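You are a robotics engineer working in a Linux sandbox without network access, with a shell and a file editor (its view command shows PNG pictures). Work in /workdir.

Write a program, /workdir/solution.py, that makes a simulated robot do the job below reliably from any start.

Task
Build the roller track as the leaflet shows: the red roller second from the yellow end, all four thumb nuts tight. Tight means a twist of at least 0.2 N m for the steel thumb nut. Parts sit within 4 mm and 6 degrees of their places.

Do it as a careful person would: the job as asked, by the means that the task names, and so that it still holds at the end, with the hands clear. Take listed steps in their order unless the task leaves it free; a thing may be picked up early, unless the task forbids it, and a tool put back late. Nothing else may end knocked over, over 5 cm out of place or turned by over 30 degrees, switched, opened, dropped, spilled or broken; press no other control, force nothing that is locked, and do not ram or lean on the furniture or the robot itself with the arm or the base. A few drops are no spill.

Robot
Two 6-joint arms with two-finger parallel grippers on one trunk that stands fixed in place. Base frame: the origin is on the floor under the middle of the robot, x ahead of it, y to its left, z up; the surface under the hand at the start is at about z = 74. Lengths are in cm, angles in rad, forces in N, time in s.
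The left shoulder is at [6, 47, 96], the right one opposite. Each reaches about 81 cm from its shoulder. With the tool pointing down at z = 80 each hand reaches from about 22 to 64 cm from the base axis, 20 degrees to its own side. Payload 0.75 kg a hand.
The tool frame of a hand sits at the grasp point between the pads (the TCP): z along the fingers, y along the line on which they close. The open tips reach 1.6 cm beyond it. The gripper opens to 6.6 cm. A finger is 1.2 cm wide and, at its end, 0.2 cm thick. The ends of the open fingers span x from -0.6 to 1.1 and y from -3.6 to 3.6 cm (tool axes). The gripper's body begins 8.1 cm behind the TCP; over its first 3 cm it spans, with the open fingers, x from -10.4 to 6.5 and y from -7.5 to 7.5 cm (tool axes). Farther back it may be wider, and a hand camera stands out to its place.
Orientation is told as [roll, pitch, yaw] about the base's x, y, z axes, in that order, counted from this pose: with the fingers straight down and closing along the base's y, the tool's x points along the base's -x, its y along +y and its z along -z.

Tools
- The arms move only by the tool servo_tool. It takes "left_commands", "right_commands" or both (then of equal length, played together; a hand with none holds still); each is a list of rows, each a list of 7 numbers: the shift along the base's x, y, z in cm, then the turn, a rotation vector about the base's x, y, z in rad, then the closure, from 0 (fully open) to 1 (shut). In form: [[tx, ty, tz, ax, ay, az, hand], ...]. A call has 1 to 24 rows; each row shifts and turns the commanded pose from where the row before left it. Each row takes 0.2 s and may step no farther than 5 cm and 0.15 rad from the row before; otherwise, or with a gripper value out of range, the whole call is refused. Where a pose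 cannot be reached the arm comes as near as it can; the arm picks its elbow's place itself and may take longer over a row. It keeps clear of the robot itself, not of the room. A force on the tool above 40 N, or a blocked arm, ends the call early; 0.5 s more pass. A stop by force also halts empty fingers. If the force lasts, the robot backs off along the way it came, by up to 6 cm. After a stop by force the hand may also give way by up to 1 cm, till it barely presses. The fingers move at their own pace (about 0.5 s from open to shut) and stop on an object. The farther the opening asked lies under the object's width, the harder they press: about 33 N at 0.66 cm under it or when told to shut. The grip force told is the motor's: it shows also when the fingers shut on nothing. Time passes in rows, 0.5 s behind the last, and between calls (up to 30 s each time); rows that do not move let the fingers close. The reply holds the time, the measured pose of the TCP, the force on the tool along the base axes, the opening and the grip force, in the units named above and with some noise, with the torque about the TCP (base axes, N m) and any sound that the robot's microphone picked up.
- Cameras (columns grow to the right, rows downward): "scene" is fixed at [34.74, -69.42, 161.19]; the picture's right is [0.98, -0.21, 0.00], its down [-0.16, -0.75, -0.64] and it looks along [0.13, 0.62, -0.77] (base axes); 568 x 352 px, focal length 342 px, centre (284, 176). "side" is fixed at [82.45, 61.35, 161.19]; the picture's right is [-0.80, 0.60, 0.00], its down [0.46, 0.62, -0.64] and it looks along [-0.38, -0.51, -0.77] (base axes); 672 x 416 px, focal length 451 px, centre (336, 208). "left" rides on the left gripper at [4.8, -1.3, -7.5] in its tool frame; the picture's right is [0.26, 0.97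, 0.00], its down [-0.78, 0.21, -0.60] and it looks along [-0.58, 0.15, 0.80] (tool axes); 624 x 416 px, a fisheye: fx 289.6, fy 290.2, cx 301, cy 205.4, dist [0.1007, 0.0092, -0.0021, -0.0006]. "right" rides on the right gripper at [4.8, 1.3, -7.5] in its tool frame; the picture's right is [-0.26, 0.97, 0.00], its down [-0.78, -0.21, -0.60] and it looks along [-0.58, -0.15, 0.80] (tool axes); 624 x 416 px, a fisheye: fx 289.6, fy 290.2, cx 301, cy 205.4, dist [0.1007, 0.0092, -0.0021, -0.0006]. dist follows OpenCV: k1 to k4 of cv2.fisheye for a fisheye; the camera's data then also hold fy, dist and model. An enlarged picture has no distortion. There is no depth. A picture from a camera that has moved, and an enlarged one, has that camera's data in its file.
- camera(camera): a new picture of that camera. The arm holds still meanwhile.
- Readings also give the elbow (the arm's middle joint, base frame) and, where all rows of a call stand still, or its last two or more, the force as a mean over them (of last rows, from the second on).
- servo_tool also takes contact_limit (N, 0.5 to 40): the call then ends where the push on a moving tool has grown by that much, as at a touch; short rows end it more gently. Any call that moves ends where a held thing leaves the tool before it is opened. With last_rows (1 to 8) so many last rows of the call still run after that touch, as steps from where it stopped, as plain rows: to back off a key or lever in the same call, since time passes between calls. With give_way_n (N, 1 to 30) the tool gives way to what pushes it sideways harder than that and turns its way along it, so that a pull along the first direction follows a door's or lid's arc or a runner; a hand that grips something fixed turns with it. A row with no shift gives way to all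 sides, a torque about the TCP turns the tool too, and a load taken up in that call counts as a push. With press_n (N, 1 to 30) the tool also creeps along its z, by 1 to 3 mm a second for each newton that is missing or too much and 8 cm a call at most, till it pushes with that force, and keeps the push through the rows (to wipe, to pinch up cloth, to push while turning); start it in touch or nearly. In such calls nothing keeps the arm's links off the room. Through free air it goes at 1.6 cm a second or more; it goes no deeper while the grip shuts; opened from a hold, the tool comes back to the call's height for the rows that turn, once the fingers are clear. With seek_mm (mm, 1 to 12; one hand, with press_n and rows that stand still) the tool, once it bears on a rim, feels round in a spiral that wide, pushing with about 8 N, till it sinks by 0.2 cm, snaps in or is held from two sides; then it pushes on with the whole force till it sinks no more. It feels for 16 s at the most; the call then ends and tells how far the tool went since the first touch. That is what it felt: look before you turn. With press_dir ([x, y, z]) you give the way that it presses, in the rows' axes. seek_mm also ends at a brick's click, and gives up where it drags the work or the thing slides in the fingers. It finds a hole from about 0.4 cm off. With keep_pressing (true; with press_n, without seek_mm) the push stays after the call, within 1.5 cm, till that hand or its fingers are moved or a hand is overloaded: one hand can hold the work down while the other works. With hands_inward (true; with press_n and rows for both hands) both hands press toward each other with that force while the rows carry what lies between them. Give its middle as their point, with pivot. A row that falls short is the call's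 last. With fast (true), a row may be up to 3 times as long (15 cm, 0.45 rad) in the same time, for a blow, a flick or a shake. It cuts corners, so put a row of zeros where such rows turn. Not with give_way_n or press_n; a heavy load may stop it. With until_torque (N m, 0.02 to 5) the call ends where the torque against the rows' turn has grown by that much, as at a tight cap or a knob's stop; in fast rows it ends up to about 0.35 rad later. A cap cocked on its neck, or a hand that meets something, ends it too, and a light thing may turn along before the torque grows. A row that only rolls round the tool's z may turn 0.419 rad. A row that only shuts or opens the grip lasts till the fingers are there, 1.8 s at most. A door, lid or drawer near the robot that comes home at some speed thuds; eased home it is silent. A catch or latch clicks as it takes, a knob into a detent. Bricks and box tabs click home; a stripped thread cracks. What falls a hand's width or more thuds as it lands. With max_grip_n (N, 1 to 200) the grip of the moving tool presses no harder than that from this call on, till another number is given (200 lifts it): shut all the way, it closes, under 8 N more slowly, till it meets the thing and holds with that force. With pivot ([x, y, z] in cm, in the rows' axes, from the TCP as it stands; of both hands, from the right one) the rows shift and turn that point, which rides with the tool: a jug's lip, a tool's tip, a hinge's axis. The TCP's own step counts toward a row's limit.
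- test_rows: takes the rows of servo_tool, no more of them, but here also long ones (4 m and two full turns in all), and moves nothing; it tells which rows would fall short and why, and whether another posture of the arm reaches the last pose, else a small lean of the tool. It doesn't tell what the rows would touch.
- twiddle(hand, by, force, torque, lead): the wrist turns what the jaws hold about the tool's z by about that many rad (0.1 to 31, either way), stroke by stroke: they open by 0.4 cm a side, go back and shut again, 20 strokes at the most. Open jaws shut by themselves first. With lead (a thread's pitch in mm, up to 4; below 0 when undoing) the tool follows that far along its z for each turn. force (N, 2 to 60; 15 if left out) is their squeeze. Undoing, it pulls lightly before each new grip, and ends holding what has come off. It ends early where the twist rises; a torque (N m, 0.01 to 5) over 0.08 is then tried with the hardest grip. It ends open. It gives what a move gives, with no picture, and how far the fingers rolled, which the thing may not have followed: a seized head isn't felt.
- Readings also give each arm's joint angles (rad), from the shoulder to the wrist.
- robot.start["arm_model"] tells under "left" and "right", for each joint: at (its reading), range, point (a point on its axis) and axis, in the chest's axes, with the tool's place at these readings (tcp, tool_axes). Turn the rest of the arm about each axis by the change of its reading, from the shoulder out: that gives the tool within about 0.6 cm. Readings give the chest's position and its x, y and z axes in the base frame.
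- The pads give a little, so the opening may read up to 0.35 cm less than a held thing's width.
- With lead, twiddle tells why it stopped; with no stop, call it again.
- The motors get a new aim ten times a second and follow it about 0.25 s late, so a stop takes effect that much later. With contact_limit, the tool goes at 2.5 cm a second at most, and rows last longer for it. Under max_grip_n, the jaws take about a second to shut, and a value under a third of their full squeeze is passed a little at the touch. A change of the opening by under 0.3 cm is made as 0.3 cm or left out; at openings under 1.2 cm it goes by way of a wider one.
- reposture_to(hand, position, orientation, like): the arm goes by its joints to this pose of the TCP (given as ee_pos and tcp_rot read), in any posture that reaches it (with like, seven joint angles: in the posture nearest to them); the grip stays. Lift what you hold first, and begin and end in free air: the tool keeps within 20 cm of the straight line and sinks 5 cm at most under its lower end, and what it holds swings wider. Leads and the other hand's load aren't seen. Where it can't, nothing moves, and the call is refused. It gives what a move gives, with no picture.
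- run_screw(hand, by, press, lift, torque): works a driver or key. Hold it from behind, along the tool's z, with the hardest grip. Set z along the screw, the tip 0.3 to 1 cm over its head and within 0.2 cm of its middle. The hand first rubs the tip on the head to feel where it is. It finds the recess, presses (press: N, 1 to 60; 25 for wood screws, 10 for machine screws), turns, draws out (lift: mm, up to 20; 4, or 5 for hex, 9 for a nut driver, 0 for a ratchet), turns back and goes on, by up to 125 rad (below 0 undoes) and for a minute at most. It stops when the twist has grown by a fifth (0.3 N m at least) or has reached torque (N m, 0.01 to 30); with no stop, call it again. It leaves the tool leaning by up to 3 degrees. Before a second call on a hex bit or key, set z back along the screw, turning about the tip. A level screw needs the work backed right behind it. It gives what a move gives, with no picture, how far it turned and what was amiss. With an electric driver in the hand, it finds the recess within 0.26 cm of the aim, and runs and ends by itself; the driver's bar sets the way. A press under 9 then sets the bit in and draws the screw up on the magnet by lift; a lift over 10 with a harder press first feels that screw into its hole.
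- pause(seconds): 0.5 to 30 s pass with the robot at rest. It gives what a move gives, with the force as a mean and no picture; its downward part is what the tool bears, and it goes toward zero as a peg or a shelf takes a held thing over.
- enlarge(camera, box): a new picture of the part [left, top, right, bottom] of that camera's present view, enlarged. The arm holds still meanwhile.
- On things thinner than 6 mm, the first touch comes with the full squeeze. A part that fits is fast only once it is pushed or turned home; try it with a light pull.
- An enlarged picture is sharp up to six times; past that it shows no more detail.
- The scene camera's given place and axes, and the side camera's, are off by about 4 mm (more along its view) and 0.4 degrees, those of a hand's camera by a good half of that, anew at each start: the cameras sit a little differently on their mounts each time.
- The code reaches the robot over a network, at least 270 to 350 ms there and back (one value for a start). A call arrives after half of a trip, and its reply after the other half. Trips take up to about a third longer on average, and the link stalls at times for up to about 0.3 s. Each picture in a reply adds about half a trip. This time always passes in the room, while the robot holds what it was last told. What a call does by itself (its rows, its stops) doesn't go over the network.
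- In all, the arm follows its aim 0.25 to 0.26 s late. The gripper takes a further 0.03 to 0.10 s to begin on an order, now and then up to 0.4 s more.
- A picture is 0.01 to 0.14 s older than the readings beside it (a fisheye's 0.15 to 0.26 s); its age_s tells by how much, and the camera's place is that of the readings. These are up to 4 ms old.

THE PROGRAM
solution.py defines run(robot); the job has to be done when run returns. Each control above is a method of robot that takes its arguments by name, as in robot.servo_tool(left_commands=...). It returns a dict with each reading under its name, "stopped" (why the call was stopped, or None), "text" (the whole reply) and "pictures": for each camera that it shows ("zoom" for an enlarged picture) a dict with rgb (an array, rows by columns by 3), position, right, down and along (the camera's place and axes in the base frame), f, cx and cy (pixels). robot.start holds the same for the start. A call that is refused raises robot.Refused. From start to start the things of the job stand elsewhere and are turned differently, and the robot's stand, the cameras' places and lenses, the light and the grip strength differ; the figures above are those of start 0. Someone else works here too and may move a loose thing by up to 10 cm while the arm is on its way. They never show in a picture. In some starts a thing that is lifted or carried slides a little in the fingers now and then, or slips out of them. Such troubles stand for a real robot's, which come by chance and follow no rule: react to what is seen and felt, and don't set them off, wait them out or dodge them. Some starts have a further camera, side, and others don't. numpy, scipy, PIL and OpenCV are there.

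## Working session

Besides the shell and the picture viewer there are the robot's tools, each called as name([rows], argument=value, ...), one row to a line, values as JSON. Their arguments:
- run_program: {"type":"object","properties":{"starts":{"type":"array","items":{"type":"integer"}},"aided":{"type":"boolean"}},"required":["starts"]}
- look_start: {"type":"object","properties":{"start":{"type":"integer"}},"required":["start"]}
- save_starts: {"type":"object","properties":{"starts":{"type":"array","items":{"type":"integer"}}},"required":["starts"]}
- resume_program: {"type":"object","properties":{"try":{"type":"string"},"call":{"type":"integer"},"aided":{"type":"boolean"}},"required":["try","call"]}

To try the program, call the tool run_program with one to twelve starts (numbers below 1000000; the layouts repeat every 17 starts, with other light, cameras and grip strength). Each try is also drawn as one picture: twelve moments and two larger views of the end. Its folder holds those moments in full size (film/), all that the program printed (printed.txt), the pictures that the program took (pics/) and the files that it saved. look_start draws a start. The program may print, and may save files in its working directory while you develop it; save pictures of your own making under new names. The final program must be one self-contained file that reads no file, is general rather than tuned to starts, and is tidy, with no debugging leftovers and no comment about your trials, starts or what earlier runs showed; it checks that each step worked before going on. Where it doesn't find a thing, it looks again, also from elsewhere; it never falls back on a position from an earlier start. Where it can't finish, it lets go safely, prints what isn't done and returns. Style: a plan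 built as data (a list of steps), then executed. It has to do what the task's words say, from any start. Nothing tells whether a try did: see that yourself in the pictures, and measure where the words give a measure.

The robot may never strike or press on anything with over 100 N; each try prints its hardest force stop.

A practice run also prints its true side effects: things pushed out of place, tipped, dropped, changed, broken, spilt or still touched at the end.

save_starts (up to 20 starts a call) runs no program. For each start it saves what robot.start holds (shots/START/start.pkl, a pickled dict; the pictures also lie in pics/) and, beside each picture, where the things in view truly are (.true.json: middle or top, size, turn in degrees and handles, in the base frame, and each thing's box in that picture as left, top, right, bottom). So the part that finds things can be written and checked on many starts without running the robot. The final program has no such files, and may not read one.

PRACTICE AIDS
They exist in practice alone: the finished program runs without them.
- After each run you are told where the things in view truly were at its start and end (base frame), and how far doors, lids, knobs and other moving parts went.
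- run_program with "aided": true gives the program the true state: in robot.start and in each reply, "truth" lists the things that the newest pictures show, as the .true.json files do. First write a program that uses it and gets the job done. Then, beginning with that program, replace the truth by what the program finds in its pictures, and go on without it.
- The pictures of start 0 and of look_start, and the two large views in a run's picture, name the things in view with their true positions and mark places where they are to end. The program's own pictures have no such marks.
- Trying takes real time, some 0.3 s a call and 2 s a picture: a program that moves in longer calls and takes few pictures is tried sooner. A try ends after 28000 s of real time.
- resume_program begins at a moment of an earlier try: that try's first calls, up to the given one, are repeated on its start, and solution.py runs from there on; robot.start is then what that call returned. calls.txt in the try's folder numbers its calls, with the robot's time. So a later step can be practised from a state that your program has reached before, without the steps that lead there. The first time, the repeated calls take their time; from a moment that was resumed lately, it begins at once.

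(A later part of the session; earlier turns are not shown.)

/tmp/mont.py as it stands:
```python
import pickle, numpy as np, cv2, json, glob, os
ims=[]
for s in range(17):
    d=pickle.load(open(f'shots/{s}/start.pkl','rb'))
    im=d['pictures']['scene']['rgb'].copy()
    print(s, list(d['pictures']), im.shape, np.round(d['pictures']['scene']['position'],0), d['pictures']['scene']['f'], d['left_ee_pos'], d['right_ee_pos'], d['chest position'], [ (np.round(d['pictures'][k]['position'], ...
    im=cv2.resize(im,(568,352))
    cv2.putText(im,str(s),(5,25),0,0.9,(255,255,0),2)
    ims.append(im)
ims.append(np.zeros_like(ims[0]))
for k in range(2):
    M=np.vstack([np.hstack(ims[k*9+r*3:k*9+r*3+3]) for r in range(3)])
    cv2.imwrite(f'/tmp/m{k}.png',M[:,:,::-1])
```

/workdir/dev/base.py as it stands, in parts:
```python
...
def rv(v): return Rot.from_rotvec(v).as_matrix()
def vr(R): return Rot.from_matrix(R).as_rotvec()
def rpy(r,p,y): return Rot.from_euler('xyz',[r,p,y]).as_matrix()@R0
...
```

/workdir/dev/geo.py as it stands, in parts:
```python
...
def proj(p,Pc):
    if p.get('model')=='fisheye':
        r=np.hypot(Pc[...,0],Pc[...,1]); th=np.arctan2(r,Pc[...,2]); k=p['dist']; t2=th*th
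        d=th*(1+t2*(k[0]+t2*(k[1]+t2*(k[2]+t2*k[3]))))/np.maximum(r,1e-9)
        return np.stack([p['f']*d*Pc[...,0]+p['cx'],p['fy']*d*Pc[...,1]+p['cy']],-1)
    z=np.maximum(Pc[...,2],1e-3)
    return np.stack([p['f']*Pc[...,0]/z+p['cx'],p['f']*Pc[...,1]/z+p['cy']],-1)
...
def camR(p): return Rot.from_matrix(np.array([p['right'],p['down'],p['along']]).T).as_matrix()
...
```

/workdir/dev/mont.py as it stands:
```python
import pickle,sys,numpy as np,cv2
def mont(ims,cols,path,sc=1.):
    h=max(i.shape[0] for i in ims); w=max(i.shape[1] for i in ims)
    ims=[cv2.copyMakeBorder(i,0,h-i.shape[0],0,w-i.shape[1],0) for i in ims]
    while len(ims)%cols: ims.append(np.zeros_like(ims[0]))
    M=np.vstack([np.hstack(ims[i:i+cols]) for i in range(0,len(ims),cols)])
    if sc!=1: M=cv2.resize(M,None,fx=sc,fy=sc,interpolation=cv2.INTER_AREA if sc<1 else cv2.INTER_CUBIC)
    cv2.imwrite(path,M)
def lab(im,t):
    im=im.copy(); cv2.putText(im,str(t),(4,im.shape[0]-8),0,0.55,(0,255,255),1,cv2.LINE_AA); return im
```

View /tmp/a.png

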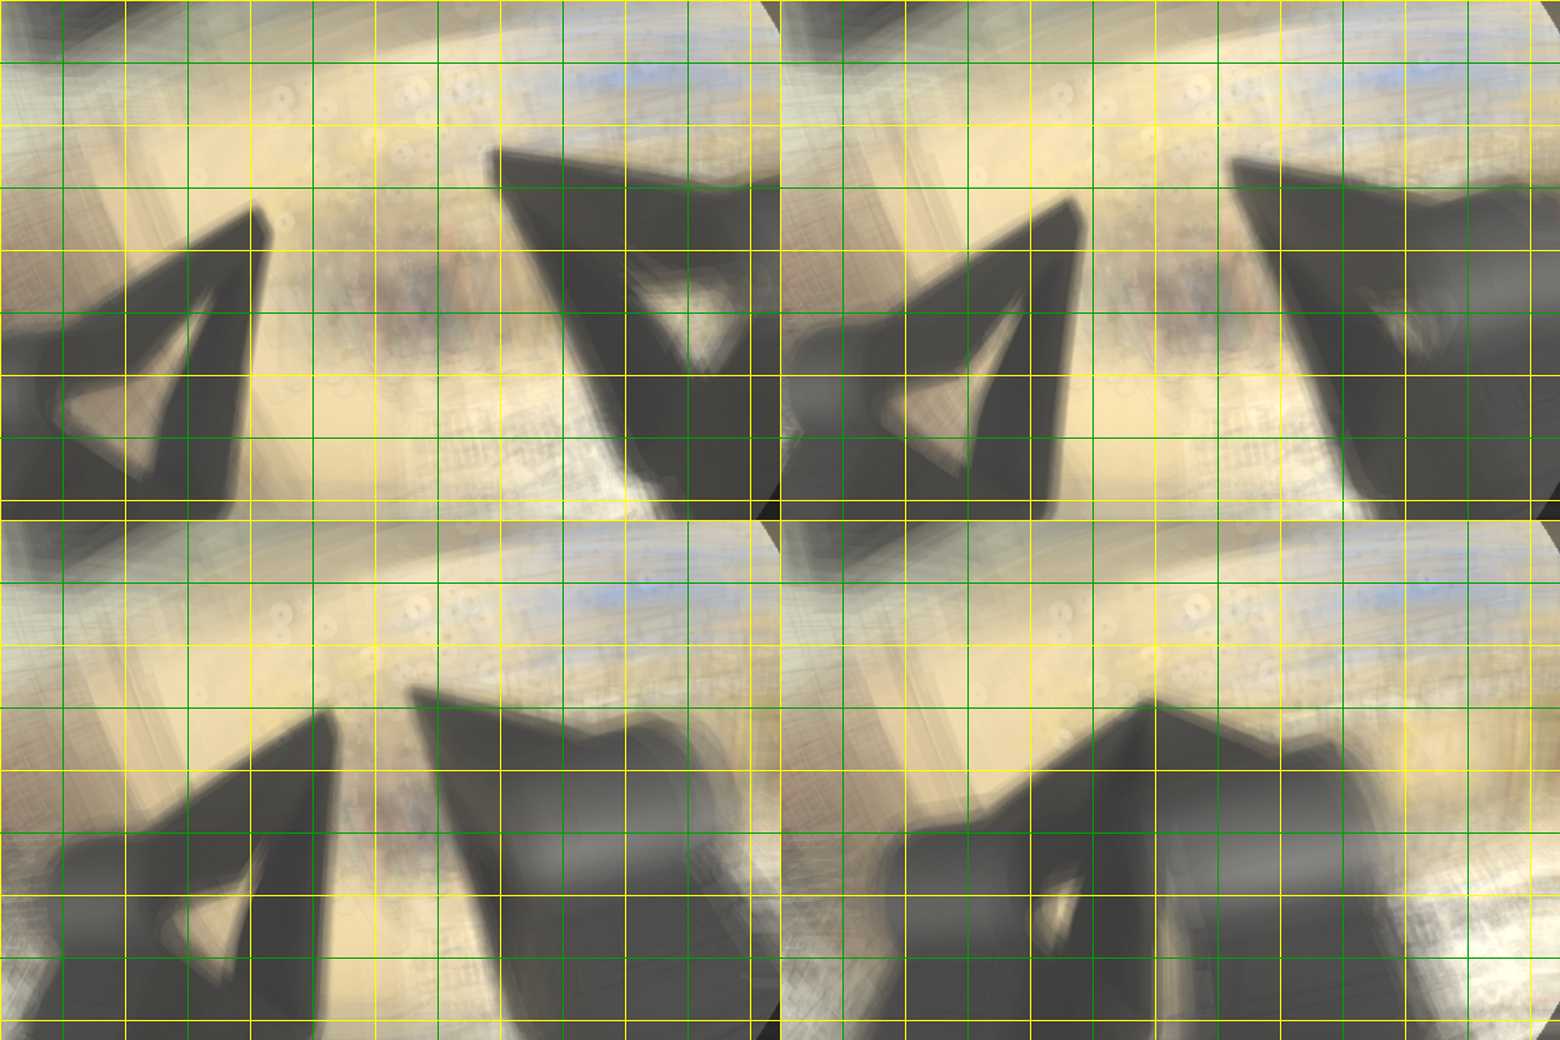

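```bash
cd /workdir/dev; cat > fing2.py <<'EOF'
from geo import *
import glob
L=pickle.load(open('../runs/005_start106/log.pkl','rb'))
for h in('left','right'):
    Ts=[]
    for l in L:
        if l['cam']==h and l['box'] is None:
            R=rpy(*l['read'][h+'_tcp_rot']); p=np.array(l['read'][h+'_ee_pos']); Ts.append(np.r_[R.T@(l['pic']['position']-p),vr(R.T@camR(l['pic']))])
    Ts=np.array(Ts); print(h,Ts.mean(0),Ts.std(0)); print(rv(Ts.mean(0)[3:]).T)
t=Ts.mean(0)[:3]; Rc=rv(Ts.mean(0)[3:]); p=L[1]['pic']
obs=dict(A=[(-6.6,206,164),(6.6,392,118),(-4.4,234,158),(4.4,358,125),(-2.2,262,152),(2.2,328,133),(1e-6,296,142)],
B=[(-6.6,218,188),(6.6,393,146),(-4.4,246,180),(-2.2,270,174)],
knee=[(-6.6,46,264),(6.6,576,144),(-4.4,78,258),(4.4,528,162),(-2.2,120,244),(2.2,474,172),(-1e-6,164,232),(1e-6,400,180)],
hump=[(-4.4,20,268),(4.4,592,144),(-2.2,60,258),(2.2,528,154),(-1e-6,100,246),(1e-6,436,170)],
outer=[(-2.2,38,312),(2.2,588,224),(-1e-6,82,304),(1e-6,476,224)],
far=[(-6.6,186,404),(6.6,512,376),(-4.4,218,408),(4.4,472,404),(-2.2,258,412),(2.2,416,412)],
low=[(1e-6,524,412),(-1e-6,64,412)])
for k,o in obs.items():
    o=np.array(o)
    def res(x):
        P=np.stack([x[0]+0*o[:,0],np.sign(o[:,0])*x[1]+o[:,0]/2,x[2]+0*o[:,0]],1)
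        return (proj(p,(P-t)@Rc)-o[:,1:]).ravel()
    s=least_squares(res,[0,0,0]); print(k,s.x,np.round(s.fun,0))
EOF
python3 fing2.py
```

```text
left [ 4.79  -1.212 -7.467 -0.543 -0.418  1.264] [0.055 0.049 0.019 0.001 0.001 0.001]
[[ 0.256  0.967  0.   ]
 [-0.776  0.206 -0.596]
 [-0.576  0.153  0.803]]
right [ 4.756  1.285 -7.551 -0.447 -0.582  1.759] [0.024 0.028 0.023 0.001 0.001 0.001]
[[-0.256  0.967  0.001]
 [-0.776 -0.205 -0.596]
 [-0.576 -0.153  0.803]]
A [0.848 0.076 1.655] [-0.  1. -1.  2. -1. -1.  1.  1. -0. -2. -0.  1.  0. -1.]
B [-0.284  0.107  1.85 ] [ 1. -1.  0.  0. -2.  0.  1. -0.]
knee [ 2.074  2.201 -3.838] [ 5. -5.  1.  4.  2. -5. -2. -4. -5.  2. -7. -1. -7.  5.  2.  5.]
hump [ 2.837  2.404 -4.838] [ 3. -5. -1. -2. -5. -2. -5.  2. -3.  1.  3.  4.]
outer [ 2.524  2.601 -5.643] [ -3.  -5. -15.  -9.  -6.  -0.   9.  14.]
far [-3.254  1.106 -5.504] [ -3.  12.  -8.   4.  -2.   9.  -9. -13.  -6.   5.   4. -12.]
low [ 2.067  2.397 -7.112] [-2. -6. -2.  9.]
```

```bash
cd /workdir/dev; mkdir -p src; cat > src/a_head.py <<'EOF'
"""Builds the roller track of the leaflet with two soft arms.

Every part is found, gripped and set in by fitting its known shape to the pictures of the hand cameras.
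The far side of the frame lies beyond the reach of an upright hand, so the rails are first laid aside,
parts are passed to the hand that needs them, and the frame is drawn to the front of the table.
Lengths are in cm, angles in rad, and a pose is a 4 x 4 matrix.
"""
import itertools
from dataclasses import dataclass

import cv2
import numpy as np
from scipy.spatial.transform import Rotation

cv2.setNumThreads(1)

TABLE = 74.0
HANDS = ("left", "right")
SIDE = {"left": 1.0, "right": -1.0}
OTHER = {"left": "right", "right": "left"}
FULL_OPENING = 6.6
X, Y, Z = np.eye(3)


# ---------------------------------------------------------------- poses

def rotation(vector):
    return cv2.Rodrigues(np.asarray(vector, float))[0]


def rotation_vector(matrix):
    return Rotation.from_matrix(matrix).as_rotvec()


def pose(position=(0, 0, 0), axes=None):
    result = np.eye(4)
    result[:3, 3] = position
    if axes is not None:
        result[:3, :3] = axes
    return result


def flat(x, y, yaw, z=TABLE):
    return pose((x, y, z), rotation(yaw * Z))


def heading(placed):
    return np.arctan2(placed[1, 0], placed[0, 0])


def inverse(placed):
    return pose(-placed[:3, :3].T @ placed[:3, 3], placed[:3, :3].T)


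def carry(placed, points):
    return points @ placed[:3, :3].T + placed[:3, 3]


def shifted(placed, shift):
    return pose(shift) @ placed


def from_twist(twist):
    return pose(twist[:3], rotation(twist[3:]))


def to_twist(placed):
    return np.r_[placed[:3, 3], rotation_vector(placed[:3, :3])]


def between(start, end, share):
    return start @ from_twist(share * to_twist(inverse(start) @ end))


def adjoint(placed):
    axes, result = placed[:3, :3], np.zeros((6, 6))
    result[:3, :3] = result[3:, 3:] = axes
    result[:3, 3:] = np.cross(placed[:3, 3], axes.T).T
    return result


def spread(shifts, turns, pivot=np.eye(4)):
    """The covariance of a body's pose, in its own axes, that may shift along and turn about the pivot's axes."""
    root = adjoint(pivot) * np.r_[np.broadcast_to(shifts, 3), np.broadcast_to(turns, 3)]
    return root @ root.T


def unit(vector):
    return vector / np.maximum(np.linalg.norm(vector, axis=-1, keepdims=True), 1e-9)


def dot(first, second):
    return np.sum(first * second, axis=-1)
EOF
cat > src/b_shapes.py <<'EOF'


# ---------------------------------------------------------------- shapes

# A cue weighs the relative change of red, green and blue that tells a face from what lies beside it.
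ANY = (0, 0, 0)
LIGHT = (0.33, 0.34, 0.33)
METAL = (-0.5, 0, 1.5)
NEUTRAL = (-2, 0, 2)
YELLOW = (0.5, 0.5, -1)
BLUE = (-1, 0, 1)
RED = (1, -1, 0)
DARK = (-1, 0, 0)


class Shape:
    """Points on the edges of a body, its round rods, and boxes that hide what lies behind it."""

    def __init__(self):
        self.edges = np.zeros((0, 6, 3))
        self.rods = []
        self.boxes = []

    def add(self, points, along, face, side, cue, inner_cue):
        """Edge points between two faces: `cue` holds where they lie on the outline, `inner_cue` elsewhere."""
        fields = [np.broadcast_to(field, points.shape) for field in (points, along, face, side, cue, inner_cue)]
        self.edges = np.concatenate([self.edges, np.stack(fields, axis=1)])

    def line(self, start, end, face, side, cue, inner_cue=None, gap=0.35):
        start, end = np.array(start, float), np.array(end, float)
        count = max(1, round(np.linalg.norm(end - start) / gap) - 1)
        points = np.linspace(start, end, count + 2)[1:-1]
        self.add(points, unit(end - start), face, side, cue, cue if inner_cue is None else inner_cue)

    def ring(self, centre, axis, radius, kind, cue, inner_cue=None, count=16):
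        """A circle: the "rim" of an end face, a "hole" or a "spot" in a face, or a "band" round a rod."""
        angles = np.arange(count)[:, None] * 2 * np.pi / count
        first = np.cross(axis, X if abs(axis[0]) < 0.9 else Y)
        out = np.cos(angles) * first + np.sin(angles) * np.cross(axis, first)
        face, side = {"rim": (axis, out), "hole": (axis, axis - 0.01 * out), "spot": (axis, axis + 0.01 * out),
                      "band": (out, out + 0.01 * axis)}[kind]
        self.add(centre + radius * out, np.cross(axis, out), face, unit(side), cue,
                 cue if inner_cue is None else inner_cue)

    def rod(self, start, end, radius, cue=ANY, gap=0.3):
        start, end = np.array(start, float), np.array(end, float)
        count = max(3, round(np.linalg.norm(end - start) / gap))
        self.rods.append((np.linspace(start, end, count), unit(end - start), radius, np.array(cue, float)))

    def top(self, low, high, cue, inner_cue=None, ends=True):
        (x0, y0), (x1, y1, z) = low[:2], high
        for y, side in ((y0, -Y), (y1, Y)):
            self.line((x0, y, z), (x1, y, z), Z, side, cue, inner_cue)
        for x, side in ((x0, -X), (x1, X)) if ends else ():
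            self.line((x, y0, z), (x, y1, z), Z, side, cue, inner_cue, gap=0.25)

    def include(self, other, placed, edges=True):
        """Adds another shape that stands square to this one."""
        turn = placed[:3, :3].T
        self.boxes += [np.sort(carry(placed, np.array(box, float)), axis=0) for box in other.boxes]
        if edges:
            moved = other.edges.copy()
            moved[:, 0] = carry(placed, moved[:, 0])
            moved[:, 1:4] = moved[:, 1:4] @ turn
            self.edges = np.concatenate([self.edges, moved])
            self.rods += [(carry(placed, points), axis @ turn, radius, cue) for points, axis, radius, cue in other.rods]
        return self

    def hides(self, points, eye):
        hidden = np.zeros(len(points), bool)
        rays = eye - points
        rays = np.where(np.abs(rays) < 1e-9, 1e-9, rays)
        for low, high in self.boxes:
            first, second = (np.add(low, 0.03) - points) / rays, (np.subtract(high, 0.03) - points) / rays
            enters, leaves = np.minimum(first, second).max(axis=1), np.maximum(first, second).min(axis=1)
            hidden |= (leaves > np.maximum(enters, 0)) & (enters < 1)
        return hidden

    def seen_from(self, eye):
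        """The edge points in view, with their directions, the way off their face, and their cues."""
        points, along, face, side, cue, inner_cue = self.edges.transpose(1, 0, 2)
        sight = unit(eye - points)
        face_seen, side_seen = dot(sight, face) > 0.02, dot(sight, side) > 0.02
        blend = dot(face, side)[:, None]
        off = unit(np.where(face_seen[:, None], side - blend * face, face - blend * side))
        cue = np.where((face_seen & side_seen)[:, None], inner_cue, cue)
        found = [np.stack([points, along, off, cue], axis=1)[face_seen | side_seen]]
        found[0] = found[0][~self.hides(found[0][:, 0], eye)]
        for middle, axis, radius, cue in self.rods:
            toward = eye - middle[0] - axis * dot(eye - middle[0], axis)
            lean = min(radius / np.linalg.norm(toward), 0.99)
            for sign in (-1, 1):
                off = lean * unit(toward) + sign * np.sqrt(1 - lean ** 2) * np.cross(axis, unit(toward))
                rows = np.stack(np.broadcast_arrays(middle + radius * off, axis, off, cue), axis=1)
                found.append(rows if radius > 1 and len(self.boxes) < 3 else rows[~self.hides(rows[:, 0], eye)])
        return np.concatenate(found).transpose(1, 0, 2)


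# The frame's x runs toward its yellow end, and its z up from the table.
FRAME_LENGTH, FRAME_OUTER, FRAME_INNER, WALL_TOP = 17.0, 9.8, 7.5, 4.8
SLOTS = (12.5, 7.5, 2.5, -2.5, -7.5, -12.5)
SLOT_FLOOR, AXLE_RADIUS = 3.8, 0.35
STUD_X, STUD_Y, STUD_TOP = 10.0, 8.7, 8.1
BAR_X, BAR_TOP, PIN_Y, PIN_TOP = 15.8, 3.0, 4.0, 5.2


def stud_shape(foot):
    shape = Shape()
    shape.rod((0, 0, foot + 0.25), (0, 0, STUD_TOP - 0.15), 0.3, gap=0.15 if foot > WALL_TOP else 0.3)
    shape.ring(STUD_TOP * Z, Z, 0.228, "spot", ANY, count=10)
    return shape


def frame_shape():
    shape = Shape()
    bounds = np.r_[-FRAME_LENGTH - 0.635, sorted(SLOTS), FRAME_LENGTH + 0.635]
    for y0, y1 in ((-FRAME_OUTER, -FRAME_INNER), (FRAME_INNER, FRAME_OUTER)):
        shape.boxes.append(((-FRAME_LENGTH, y0, 0), (FRAME_LENGTH, y1, SLOT_FLOOR)))
        for start, end in zip(bounds[:-1] + 0.635, bounds[1:] - 0.635):
            shape.top((start, y0), (end, y1, WALL_TOP), METAL)
            shape.boxes.append(((start, y0, 0), (end, y1, WALL_TOP)))
        for x in SLOTS:
            for y, side in ((y0, -Y), (y1, Y)):
                shape.line((x - 0.435, y, SLOT_FLOOR), (x + 0.435, y, SLOT_FLOOR), Z, side, METAL, gap=0.25)
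        for x in (-STUD_X, STUD_X):
            shape.include(stud_shape(WALL_TOP), pose((x, np.sign(y0) * STUD_Y, 0)))
    for x, cue, inner_cue in ((BAR_X, YELLOW, LIGHT), (-BAR_X, DARK, ANY)):
        shape.boxes.append(((x - 1.2, -FRAME_INNER, 0), (x + 1.2, FRAME_INNER, BAR_TOP)))
        for side in (-X, X):
            middle = np.array([x, 0, BAR_TOP]) + 1.19 * side
            shape.line(middle - FRAME_INNER * Y, middle + FRAME_INNER * Y, Z, side, cue, inner_cue)
        for y in (-PIN_Y, PIN_Y):
            shape.rod((x, y, BAR_TOP + 0.5), (x, y, PIN_TOP - 0.2), 0.4, METAL)
            shape.ring(np.array([x, y, PIN_TOP]), Z, 0.25, "spot", LIGHT, count=10)
    return shape


def bar_shape(length, width, height, hole_x, hole_radius, cue):
    """A bar with two upright holes; its origin is in the middle of its underside."""
    shape = Shape()
    x, y = length / 2, width / 2
    shape.boxes.append(((-x, -y, 0), (x, y, height)))
    shape.top((-x, -y), (x, y, height), cue, ANY if cue == DARK else LIGHT)
    for sign in (-1, 1):
        shape.ring(np.array([sign * hole_x, 0, height]), Z, hole_radius, "hole", LIGHT)
        shape.line((-x, sign * y, 0), (x, sign * y, 0), sign * Y, -Z, cue, gap=0.9)
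        shape.line((sign * x, -y, 0), (sign * x, y, 0), sign * X, -Z, cue, gap=0.6)
        for other in (-1, 1):
            shape.line((sign * x, other * y, 0), (sign * x, other * y, height), sign * X, other * Y, cue, ANY, gap=0.5)
    return shape


def roller_shape(cue, radius=1.45, tube=6.6, cap=6.95, end=7.2, end_radius=1.2, tip=8.4):
    """A roller along x; its origin is in its middle."""
    shape = Shape()
    shape.rod(-(tube - 0.2) * X, (tube - 0.2) * X, radius, cue)
    shape.boxes.append(((-end, -radius, -0.6), (end, radius, 0.6)))
    shape.boxes.append(((-end, -1.0, -1.0), (end, 1.0, 1.0)))
    for side in (-X, X):
        shape.ring(tube * side, side, radius, "band", LIGHT if cue == ANY else RED, count=40)
        shape.rod((end + 0.2) * side, (tip - 0.15) * side, AXLE_RADIUS, gap=0.2)
    return shape


def nut_shape(radius=1.2, height=1.45, hole_radius=0.3):
    shape = Shape()
    shape.ring(height * Z, Z, radius, "rim", METAL, count=48)
    shape.edges = shape.edges[:, [0, 1, 2, 3, 4, 5]]
    shape.ring(height * Z, Z, hole_radius, "hole", LIGHT, count=20)
    shape.edges[:, 3] = unit(shape.edges[:, 3] * 0.01 + Z) * (np.arange(len(shape.edges)) < 48)[:, None] \
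        + shape.edges[:, 3] * (np.arange(len(shape.edges)) >= 48)[:, None]
    shape.boxes.append(((-0.85, -0.85, 0), (0.85, 0.85, height)))
    return shape
EOF
cat > src/c_vision.py <<'EOF'


# ---------------------------------------------------------------- pictures

TABLE_COLOUR = np.array([160.0, 140.0, 105.0])

# Two convex pieces round one finger, in the tool's axes, with y counted from its pad.
FINGER = (np.array([(0.9, 0, 1.75), (-0.35, 0, 1.85), (0.9, 0.2, 1.75), (-0.35, 0.2, 1.85), (2.1, 0, -3.8),
                    (2.1, 2.3, -3.8), (-2.0, 0, -4.6), (-2.0, 2.3, -4.6)]),
          np.array([(2.1, 0, -3.8), (2.1, 2.4, -3.8), (2.9, 0, -4.7), (2.9, 2.5, -4.7), (2.8, 0, -5.8), (2.8, 2.7, -5.8),
                    (2.1, 0, -7.3), (2.1, 2.7, -7.3), (-2.0, 0, -4.6), (-2.0, 2.7, -4.6), (-2.0, 0.6, -7.5),
                    (-2.0, 2.7, -7.5)]))


class Picture:
    """A picture with its lens. `camera` is where it was taken from, as far as that is known."""

    def __init__(self, shot):
        self.lens = {key: value for key, value in shot.items() if key != "rgb"}
        self.fisheye = shot.get("model") == "fisheye"
        self.rgb = cv2.GaussianBlur(shot["rgb"].astype(np.float32), (0, 0), 0.6)
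        self.size = np.array(self.rgb.shape[1::-1])
        self.focal = np.array([shot["f"], shot.get("fy", shot["f"])])
        self.centre = np.array([shot["cx"], shot["cy"]])
        axes = Rotation.from_matrix(np.array([shot["right"], shot["down"], shot["along"]]).T).as_matrix()
        self.camera = pose(shot["position"], axes)
        self.blind = np.zeros(self.rgb.shape[:2], np.uint8)

    def project(self, points):
        """The pixels of points that are given in the camera's axes."""
        if not self.fisheye:
            return points[..., :2] / np.maximum(points[..., 2:], 0.05) * self.focal + self.centre
        radius = np.maximum(np.hypot(points[..., 0], points[..., 1]), 1e-9)
        angle = np.minimum(np.arctan2(radius, points[..., 2]), 1.5)
        bent = angle * np.polyval([*self.lens["dist"][::-1], 1], angle ** 2)
        return points[..., :2] * (bent / radius)[..., None] * self.focal + self.centre

    def shows(self, pixels, margin=3):
        inside = np.all((pixels >= margin) & (pixels < self.size - margin - 1), axis=-1)
        cells = np.clip(pixels, 0, self.size - 1).astype(int)
        return inside & (self.blind[cells[..., 1], cells[..., 0]] == 0)

    def sample(self, pixels, method=cv2.INTER_LINEAR):
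        return cv2.remap(self.rgb, pixels.astype(np.float32), None, method, borderMode=cv2.BORDER_REPLICATE)

    def mask_fingers(self, mount, opening, margin):
        self.blind[:] = 0
        for piece, side in itertools.product(FINGER, (-1, 1)):
            corners = (piece + opening / 2 * Y) * (1, side, 1)
            chords = np.linspace(corners[:, None], corners[None], 5).reshape(-1, 3)
            pixels = self.project(carry(inverse(mount), chords))
            cv2.fillConvexPoly(self.blind, cv2.convexHull(np.clip(pixels, -5000, 5000).round().astype(np.int32)), 1)
        width = 2 * round(margin * self.focal[0]) + 1
        self.blind = cv2.dilate(self.blind, cv2.getStructuringElement(cv2.MORPH_ELLIPSE, (width, width)))
        if self.fisheye:
            columns, rows = np.meshgrid(*map(np.arange, self.size))
            self.blind[np.hypot(columns - self.centre[0], rows - self.centre[1]) > 355] = 1


@dataclass
class Fit:
    """A body's pose in the camera's axes, what the picture tells of it, and the share of its edges that showed."""
    placed: np.ndarray
    information: np.ndarray
    quality: float
    count: int


class Outline:
    """The edges of a shape as they should appear in a picture."""

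    def __init__(self, picture, shape, placed, obstacles):
        self.picture = picture
        points, along, off, cue = shape.seen_from(inverse(placed)[:3, 3])
        in_camera = carry(placed, points)
        pixels = picture.project(in_camera)
        keep = picture.shows(pixels) & (in_camera[:, 2] > 0.5)
        for obstacle, where in obstacles:
            keep &= ~obstacle.hides(carry(inverse(where), in_camera), inverse(where)[:3, 3])
        self.points, self.cue, self.pixels = points[keep], cue[keep], pixels[keep]
        self.along = unit(picture.project(carry(placed, self.points + 0.01 * along[keep])) - self.pixels)
        across = self.along[:, ::-1] * (-1, 1)
        outward = picture.project(carry(placed, self.points + 0.01 * off[keep])) - self.pixels
        self.across = across * np.where(dot(across, outward) < 0, -1, 1)[:, None]

    def profiles(self, reach):
        """Across each edge: the offsets, how well the change there suits the cue, and how strong it is."""
        offsets = np.arange(-reach - 2, reach + 2.01, 0.5)
        line = self.pixels[:, None] + offsets[:, None] * self.across[:, None]
        colours = sum(self.picture.sample(line + step * self.along[:, None]) for step in (-1.3, 0, 1.3)) / 3
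        fall = colours[:, :-4] - colours[:, 4:]
        relative = fall / (colours[:, :-4] + colours[:, 4:] + 24) * 2
        suits = np.where(self.cue.any(axis=1)[:, None], dot(relative, self.cue[:, None]),
                         np.linalg.norm(relative, axis=2) / 2)
        return offsets[2:-2], suits, np.linalg.norm(fall, axis=2)

    def match(self, reach):
        """For each edge point, how far off the most likely edge in the picture lies, and whether there is one."""
        offsets, suits, strength = self.profiles(reach)
        signal = strength if reach <= 2 else suits
        peak = (signal[:, 1:-1] >= signal[:, :-2]) & (signal[:, 1:-1] > signal[:, 2:]) & (suits[:, 1:-1] > 0.05)
        score = peak * np.sqrt(np.clip(suits[:, 1:-1], 0, 0.5)) * np.exp(-(offsets[1:-1] / reach) ** 2)
        best, rows = score.argmax(axis=1), np.arange(len(score))
        before, at, after = (signal[rows, best + step] for step in range(3))
        found = score[rows, best] > 0
        return offsets[best + 1] + found * 0.25 * (before - after) / np.minimum(before - 2 * at + after, -1e-6), found


def fit_shape(picture, shape, guess, looseness, reaches=(6, 4, 2.5, 1.5, 1.5), obstacles=(), start=None):
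    """Moves a shape from its guessed pose, as far as the covariance allows, until it lies on the picture's edges."""
    prior = np.linalg.inv(looseness)
    placed = guess if start is None else start
    nudges = [from_twist(step) for step in np.eye(6) * 1e-4]
    for reach in reaches:
        outline = Outline(picture, shape, placed, obstacles)
        if len(outline.points) < 12:
            return Fit(guess, np.zeros((6, 6)), 0.0, 0)
        offsets, found = outline.match(reach)
        points, across = outline.points[found], outline.across[found]
        aims = dot(outline.pixels[found], across) + offsets[found]
        here = dot(picture.project(carry(placed, points)), across)
        slopes = np.stack([dot(picture.project(carry(placed @ nudge, points)), across) - here
                           for nudge in nudges], axis=1) / 1e-4
        miss, scale = here - aims, max(0.5, 0.35 * reach)
        strayed, step = to_twist(inverse(guess) @ placed), np.zeros(6)
        for _ in range(5):
            weights = 1 / (1 + ((miss + slopes @ step) / scale) ** 2) ** 2 / (2 * scale) ** 2
            information = (slopes.T * weights) @ slopes
            step = -np.linalg.solve(information + prior, (slopes.T * weights) @ miss + prior @ strayed)
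        placed = placed @ from_twist(step)
    hits = np.sum(np.abs(miss + slopes @ step) < 1.0)
    return Fit(placed, information, hits / len(found), len(found))


def search_shape(picture, shape, guess, looseness, obstacles=(), span=0.05, tries=3, enough=0.8):
    """Like fit_shape, for a guess that may be off by `span` rad in the picture: tries the likeliest shifts."""
    outline = Outline(picture, shape, guess, obstacles)
    if len(outline.points) < 12:
        return Fit(guess, np.zeros((6, 6)), 0.0, 0)
    reach = span * picture.focal[0]
    offsets, suits, _ = outline.profiles(np.ceil(1.5 * reach))
    suits = cv2.blur(np.clip(suits, 0, 0.3).astype(np.float32), (7, 1))
    grid = np.stack(np.meshgrid(*[np.linspace(-reach, reach, 21)] * 2), axis=-1)
    cells = np.round((grid @ outline.across.T - offsets[0]) * 2).astype(int)
    score = suits[np.arange(len(suits)), cells].mean(axis=-1).astype(np.float32)
    peaks = np.argwhere(score >= cv2.dilate(score, np.ones((3, 3))))
    best = None
    for row, column in sorted(peaks, key=lambda cell: -score[tuple(cell)])[:tries]:
        right, down = grid[row, column] / picture.focal
        start = pose(axes=rotation((-down, right, 0))) @ guess
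        wide = (0.5 * reach, 0.35 * reach) if reach > 20 else ()
        fit = fit_shape(picture, shape, guess, looseness, (*wide, 7, 5, 3.5, 2.5, 1.5, 1.5), obstacles, start)
        if best is None or fit.quality > best.quality:
            best = fit
        if best.quality > enough:
            break
    return best
EOF
cat > t1.py <<'EOF'
import glob,pickle,sys,time
for f in ('a_head','b_shapes','c_vision'): exec(open(f'/workdir/dev/src/{f}.py').read())
from mont import *
np.set_printoptions(precision=2,suppress=True,linewidth=200)
def tool(read,h): return pose(read[h+'_ee_pos'],Rotation.from_euler('xyz',read[h+'_tcp_rot']).as_matrix()@np.diag([-1.,1,-1]))
def pic(l):
    p=Picture(l['pic']); h=l['cam']; p.mask_fingers(inverse(tool(l['read'],h))@p.camera,l['read'][h+'_grip_width'],0.035); return p
def draw(p,shape,T,obst=(),sc=1,im=None,col=(255,0,255)):
    if im is None:
        im=np.clip(p.rgb,0,255).astype(np.uint8)[:,:,::-1].copy(); 
        im=cv2.resize(im,None,fx=sc,fy=sc,interpolation=cv2.INTER_CUBIC)
        cs,_=cv2.findContours(cv2.resize(p.blind,None,fx=sc,fy=sc,interpolation=0),cv2.RETR_LIST,cv2.CHAIN_APPROX_SIMPLE); cv2.drawContours(im,cs,-1,(0,200,0),1)
    if shape is not None:
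        o=Outline(p,shape,T,obst)
        for u in o.pixels: cv2.circle(im,tuple(np.round(((u+.5)*sc-.5)*16).astype(int)),9,col,-1,cv2.LINE_AA,4)
    return im
if __name__=='__main__':
    F=frame_shape(); res={}; ims=[]
    for d in sorted(glob.glob('../runs/005*')):
        L=pickle.load(open(d+'/log.pkl','rb')); st=pickle.load(open(d+'/start.pkl','rb'))
        t=[t for t in st['truth'] if t['name']=='track frame'][0]; W=flat(*t['centre'][:2],np.radians(t['yaw'])); q=[]; t0=time.time()
        for l in L:
            if l['tag'].startswith('frame'):
                p=pic(l); G=inverse(p.camera)@W
                f=search_shape(p,F,G,spread(1,0.06,inverse(W)@tool(l['read'],l['cam'])),span=0.11,tries=5)
                q.append(f.quality); res.setdefault(d,[]).append((l['cam'],l['tag'],l['read'],p.camera,f.placed,f.information,f.quality,f.count))
                if f.quality<0.6: ims.append(lab(draw(p,F,f.placed),d[-3:]+l['tag']+' %.2f'%f.quality))
        print(d[-3:],np.array(q),round(time.time()-t0,1))
    pickle.dump(res,open('/tmp/fits.pkl','wb'))
    if ims: mont(ims[:9],3,'/tmp/a.png')
EOF
python3 t1.py
```

```text
101 [0.7  0.75 0.74 0.7  0.7  0.5  0.47 0.8  0.78 0.73 0.64 0.61 0.63 0.77 0.81 0.75 0.72 0.63] 7.0
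102 [0.76 0.78 0.76 0.78 0.74 0.68 0.74 0.77 0.8  0.75 0.45 0.5  0.43 0.19 0.68 0.24 0.79 0.89] 7.1
103 [0.7  0.73 0.72 0.77 0.71 0.76 0.78 0.76 0.88 0.79 0.77 0.76 0.78 0.68 0.39 0.71 0.87 0.91] 6.7
104 [0.8  0.82 0.82 0.82 0.72 0.7  0.75 0.83 0.85 0.75 0.85 0.87 0.84 0.66 0.64 0.75 0.76 0.93] 4.4
105 [0.85 0.82 0.78 0.8  0.74 0.7  0.76 0.85 0.86 0.79 0.83 0.84 0.82 0.66 0.66 0.76 0.78 0.91] 5.0
106 [0.8  0.8  0.77 0.79 0.66 0.7  0.76 0.81 0.91 0.71 0.78 0.77 0.77 0.7  0.65 0.75 0.85 0.95] 6.1
107 [0.73 0.77 0.77 0.77 0.79 0.75 0.75 0.8  0.83 0.85 0.81 0.82 0.82 0.71 0.64 0.72 0.81 0.92] 5.1
108 [0.74 0.76 0.76 0.78 0.64 0.75 0.74 0.76 0.91 0.82 0.85 0.85 0.85 0.71 0.69 0.7  0.86 0.88] 5.2
109 [0.73 0.67 0.65 0.67 0.57 0.63 0.56 0.78 0.37 0.63 0.58 0.6  0.61 0.6  0.76 0.8  0.62 0.58] 7.4
110 [0.79 0.83 0.85 0.84 0.66 0.72 0.76 0.84 0.77 0.8  0.79 0.8  0.8  0.71 0.67 0.72 0.86 0.93] 5.2
111 [0.78 0.29 0.27 0.31 0.67 0.68 0.71 0.85 0.84 0.55 0.82 0.39 0.82 0.5  0.76 0.77 0.87 0.92] 6.6
112 [0.2  0.22 0.21 0.2  0.23 0.39 0.18 0.21 0.86 0.86 0.8  0.8  0.81 0.72 0.66 0.71 0.86 0.92] 5.8
```

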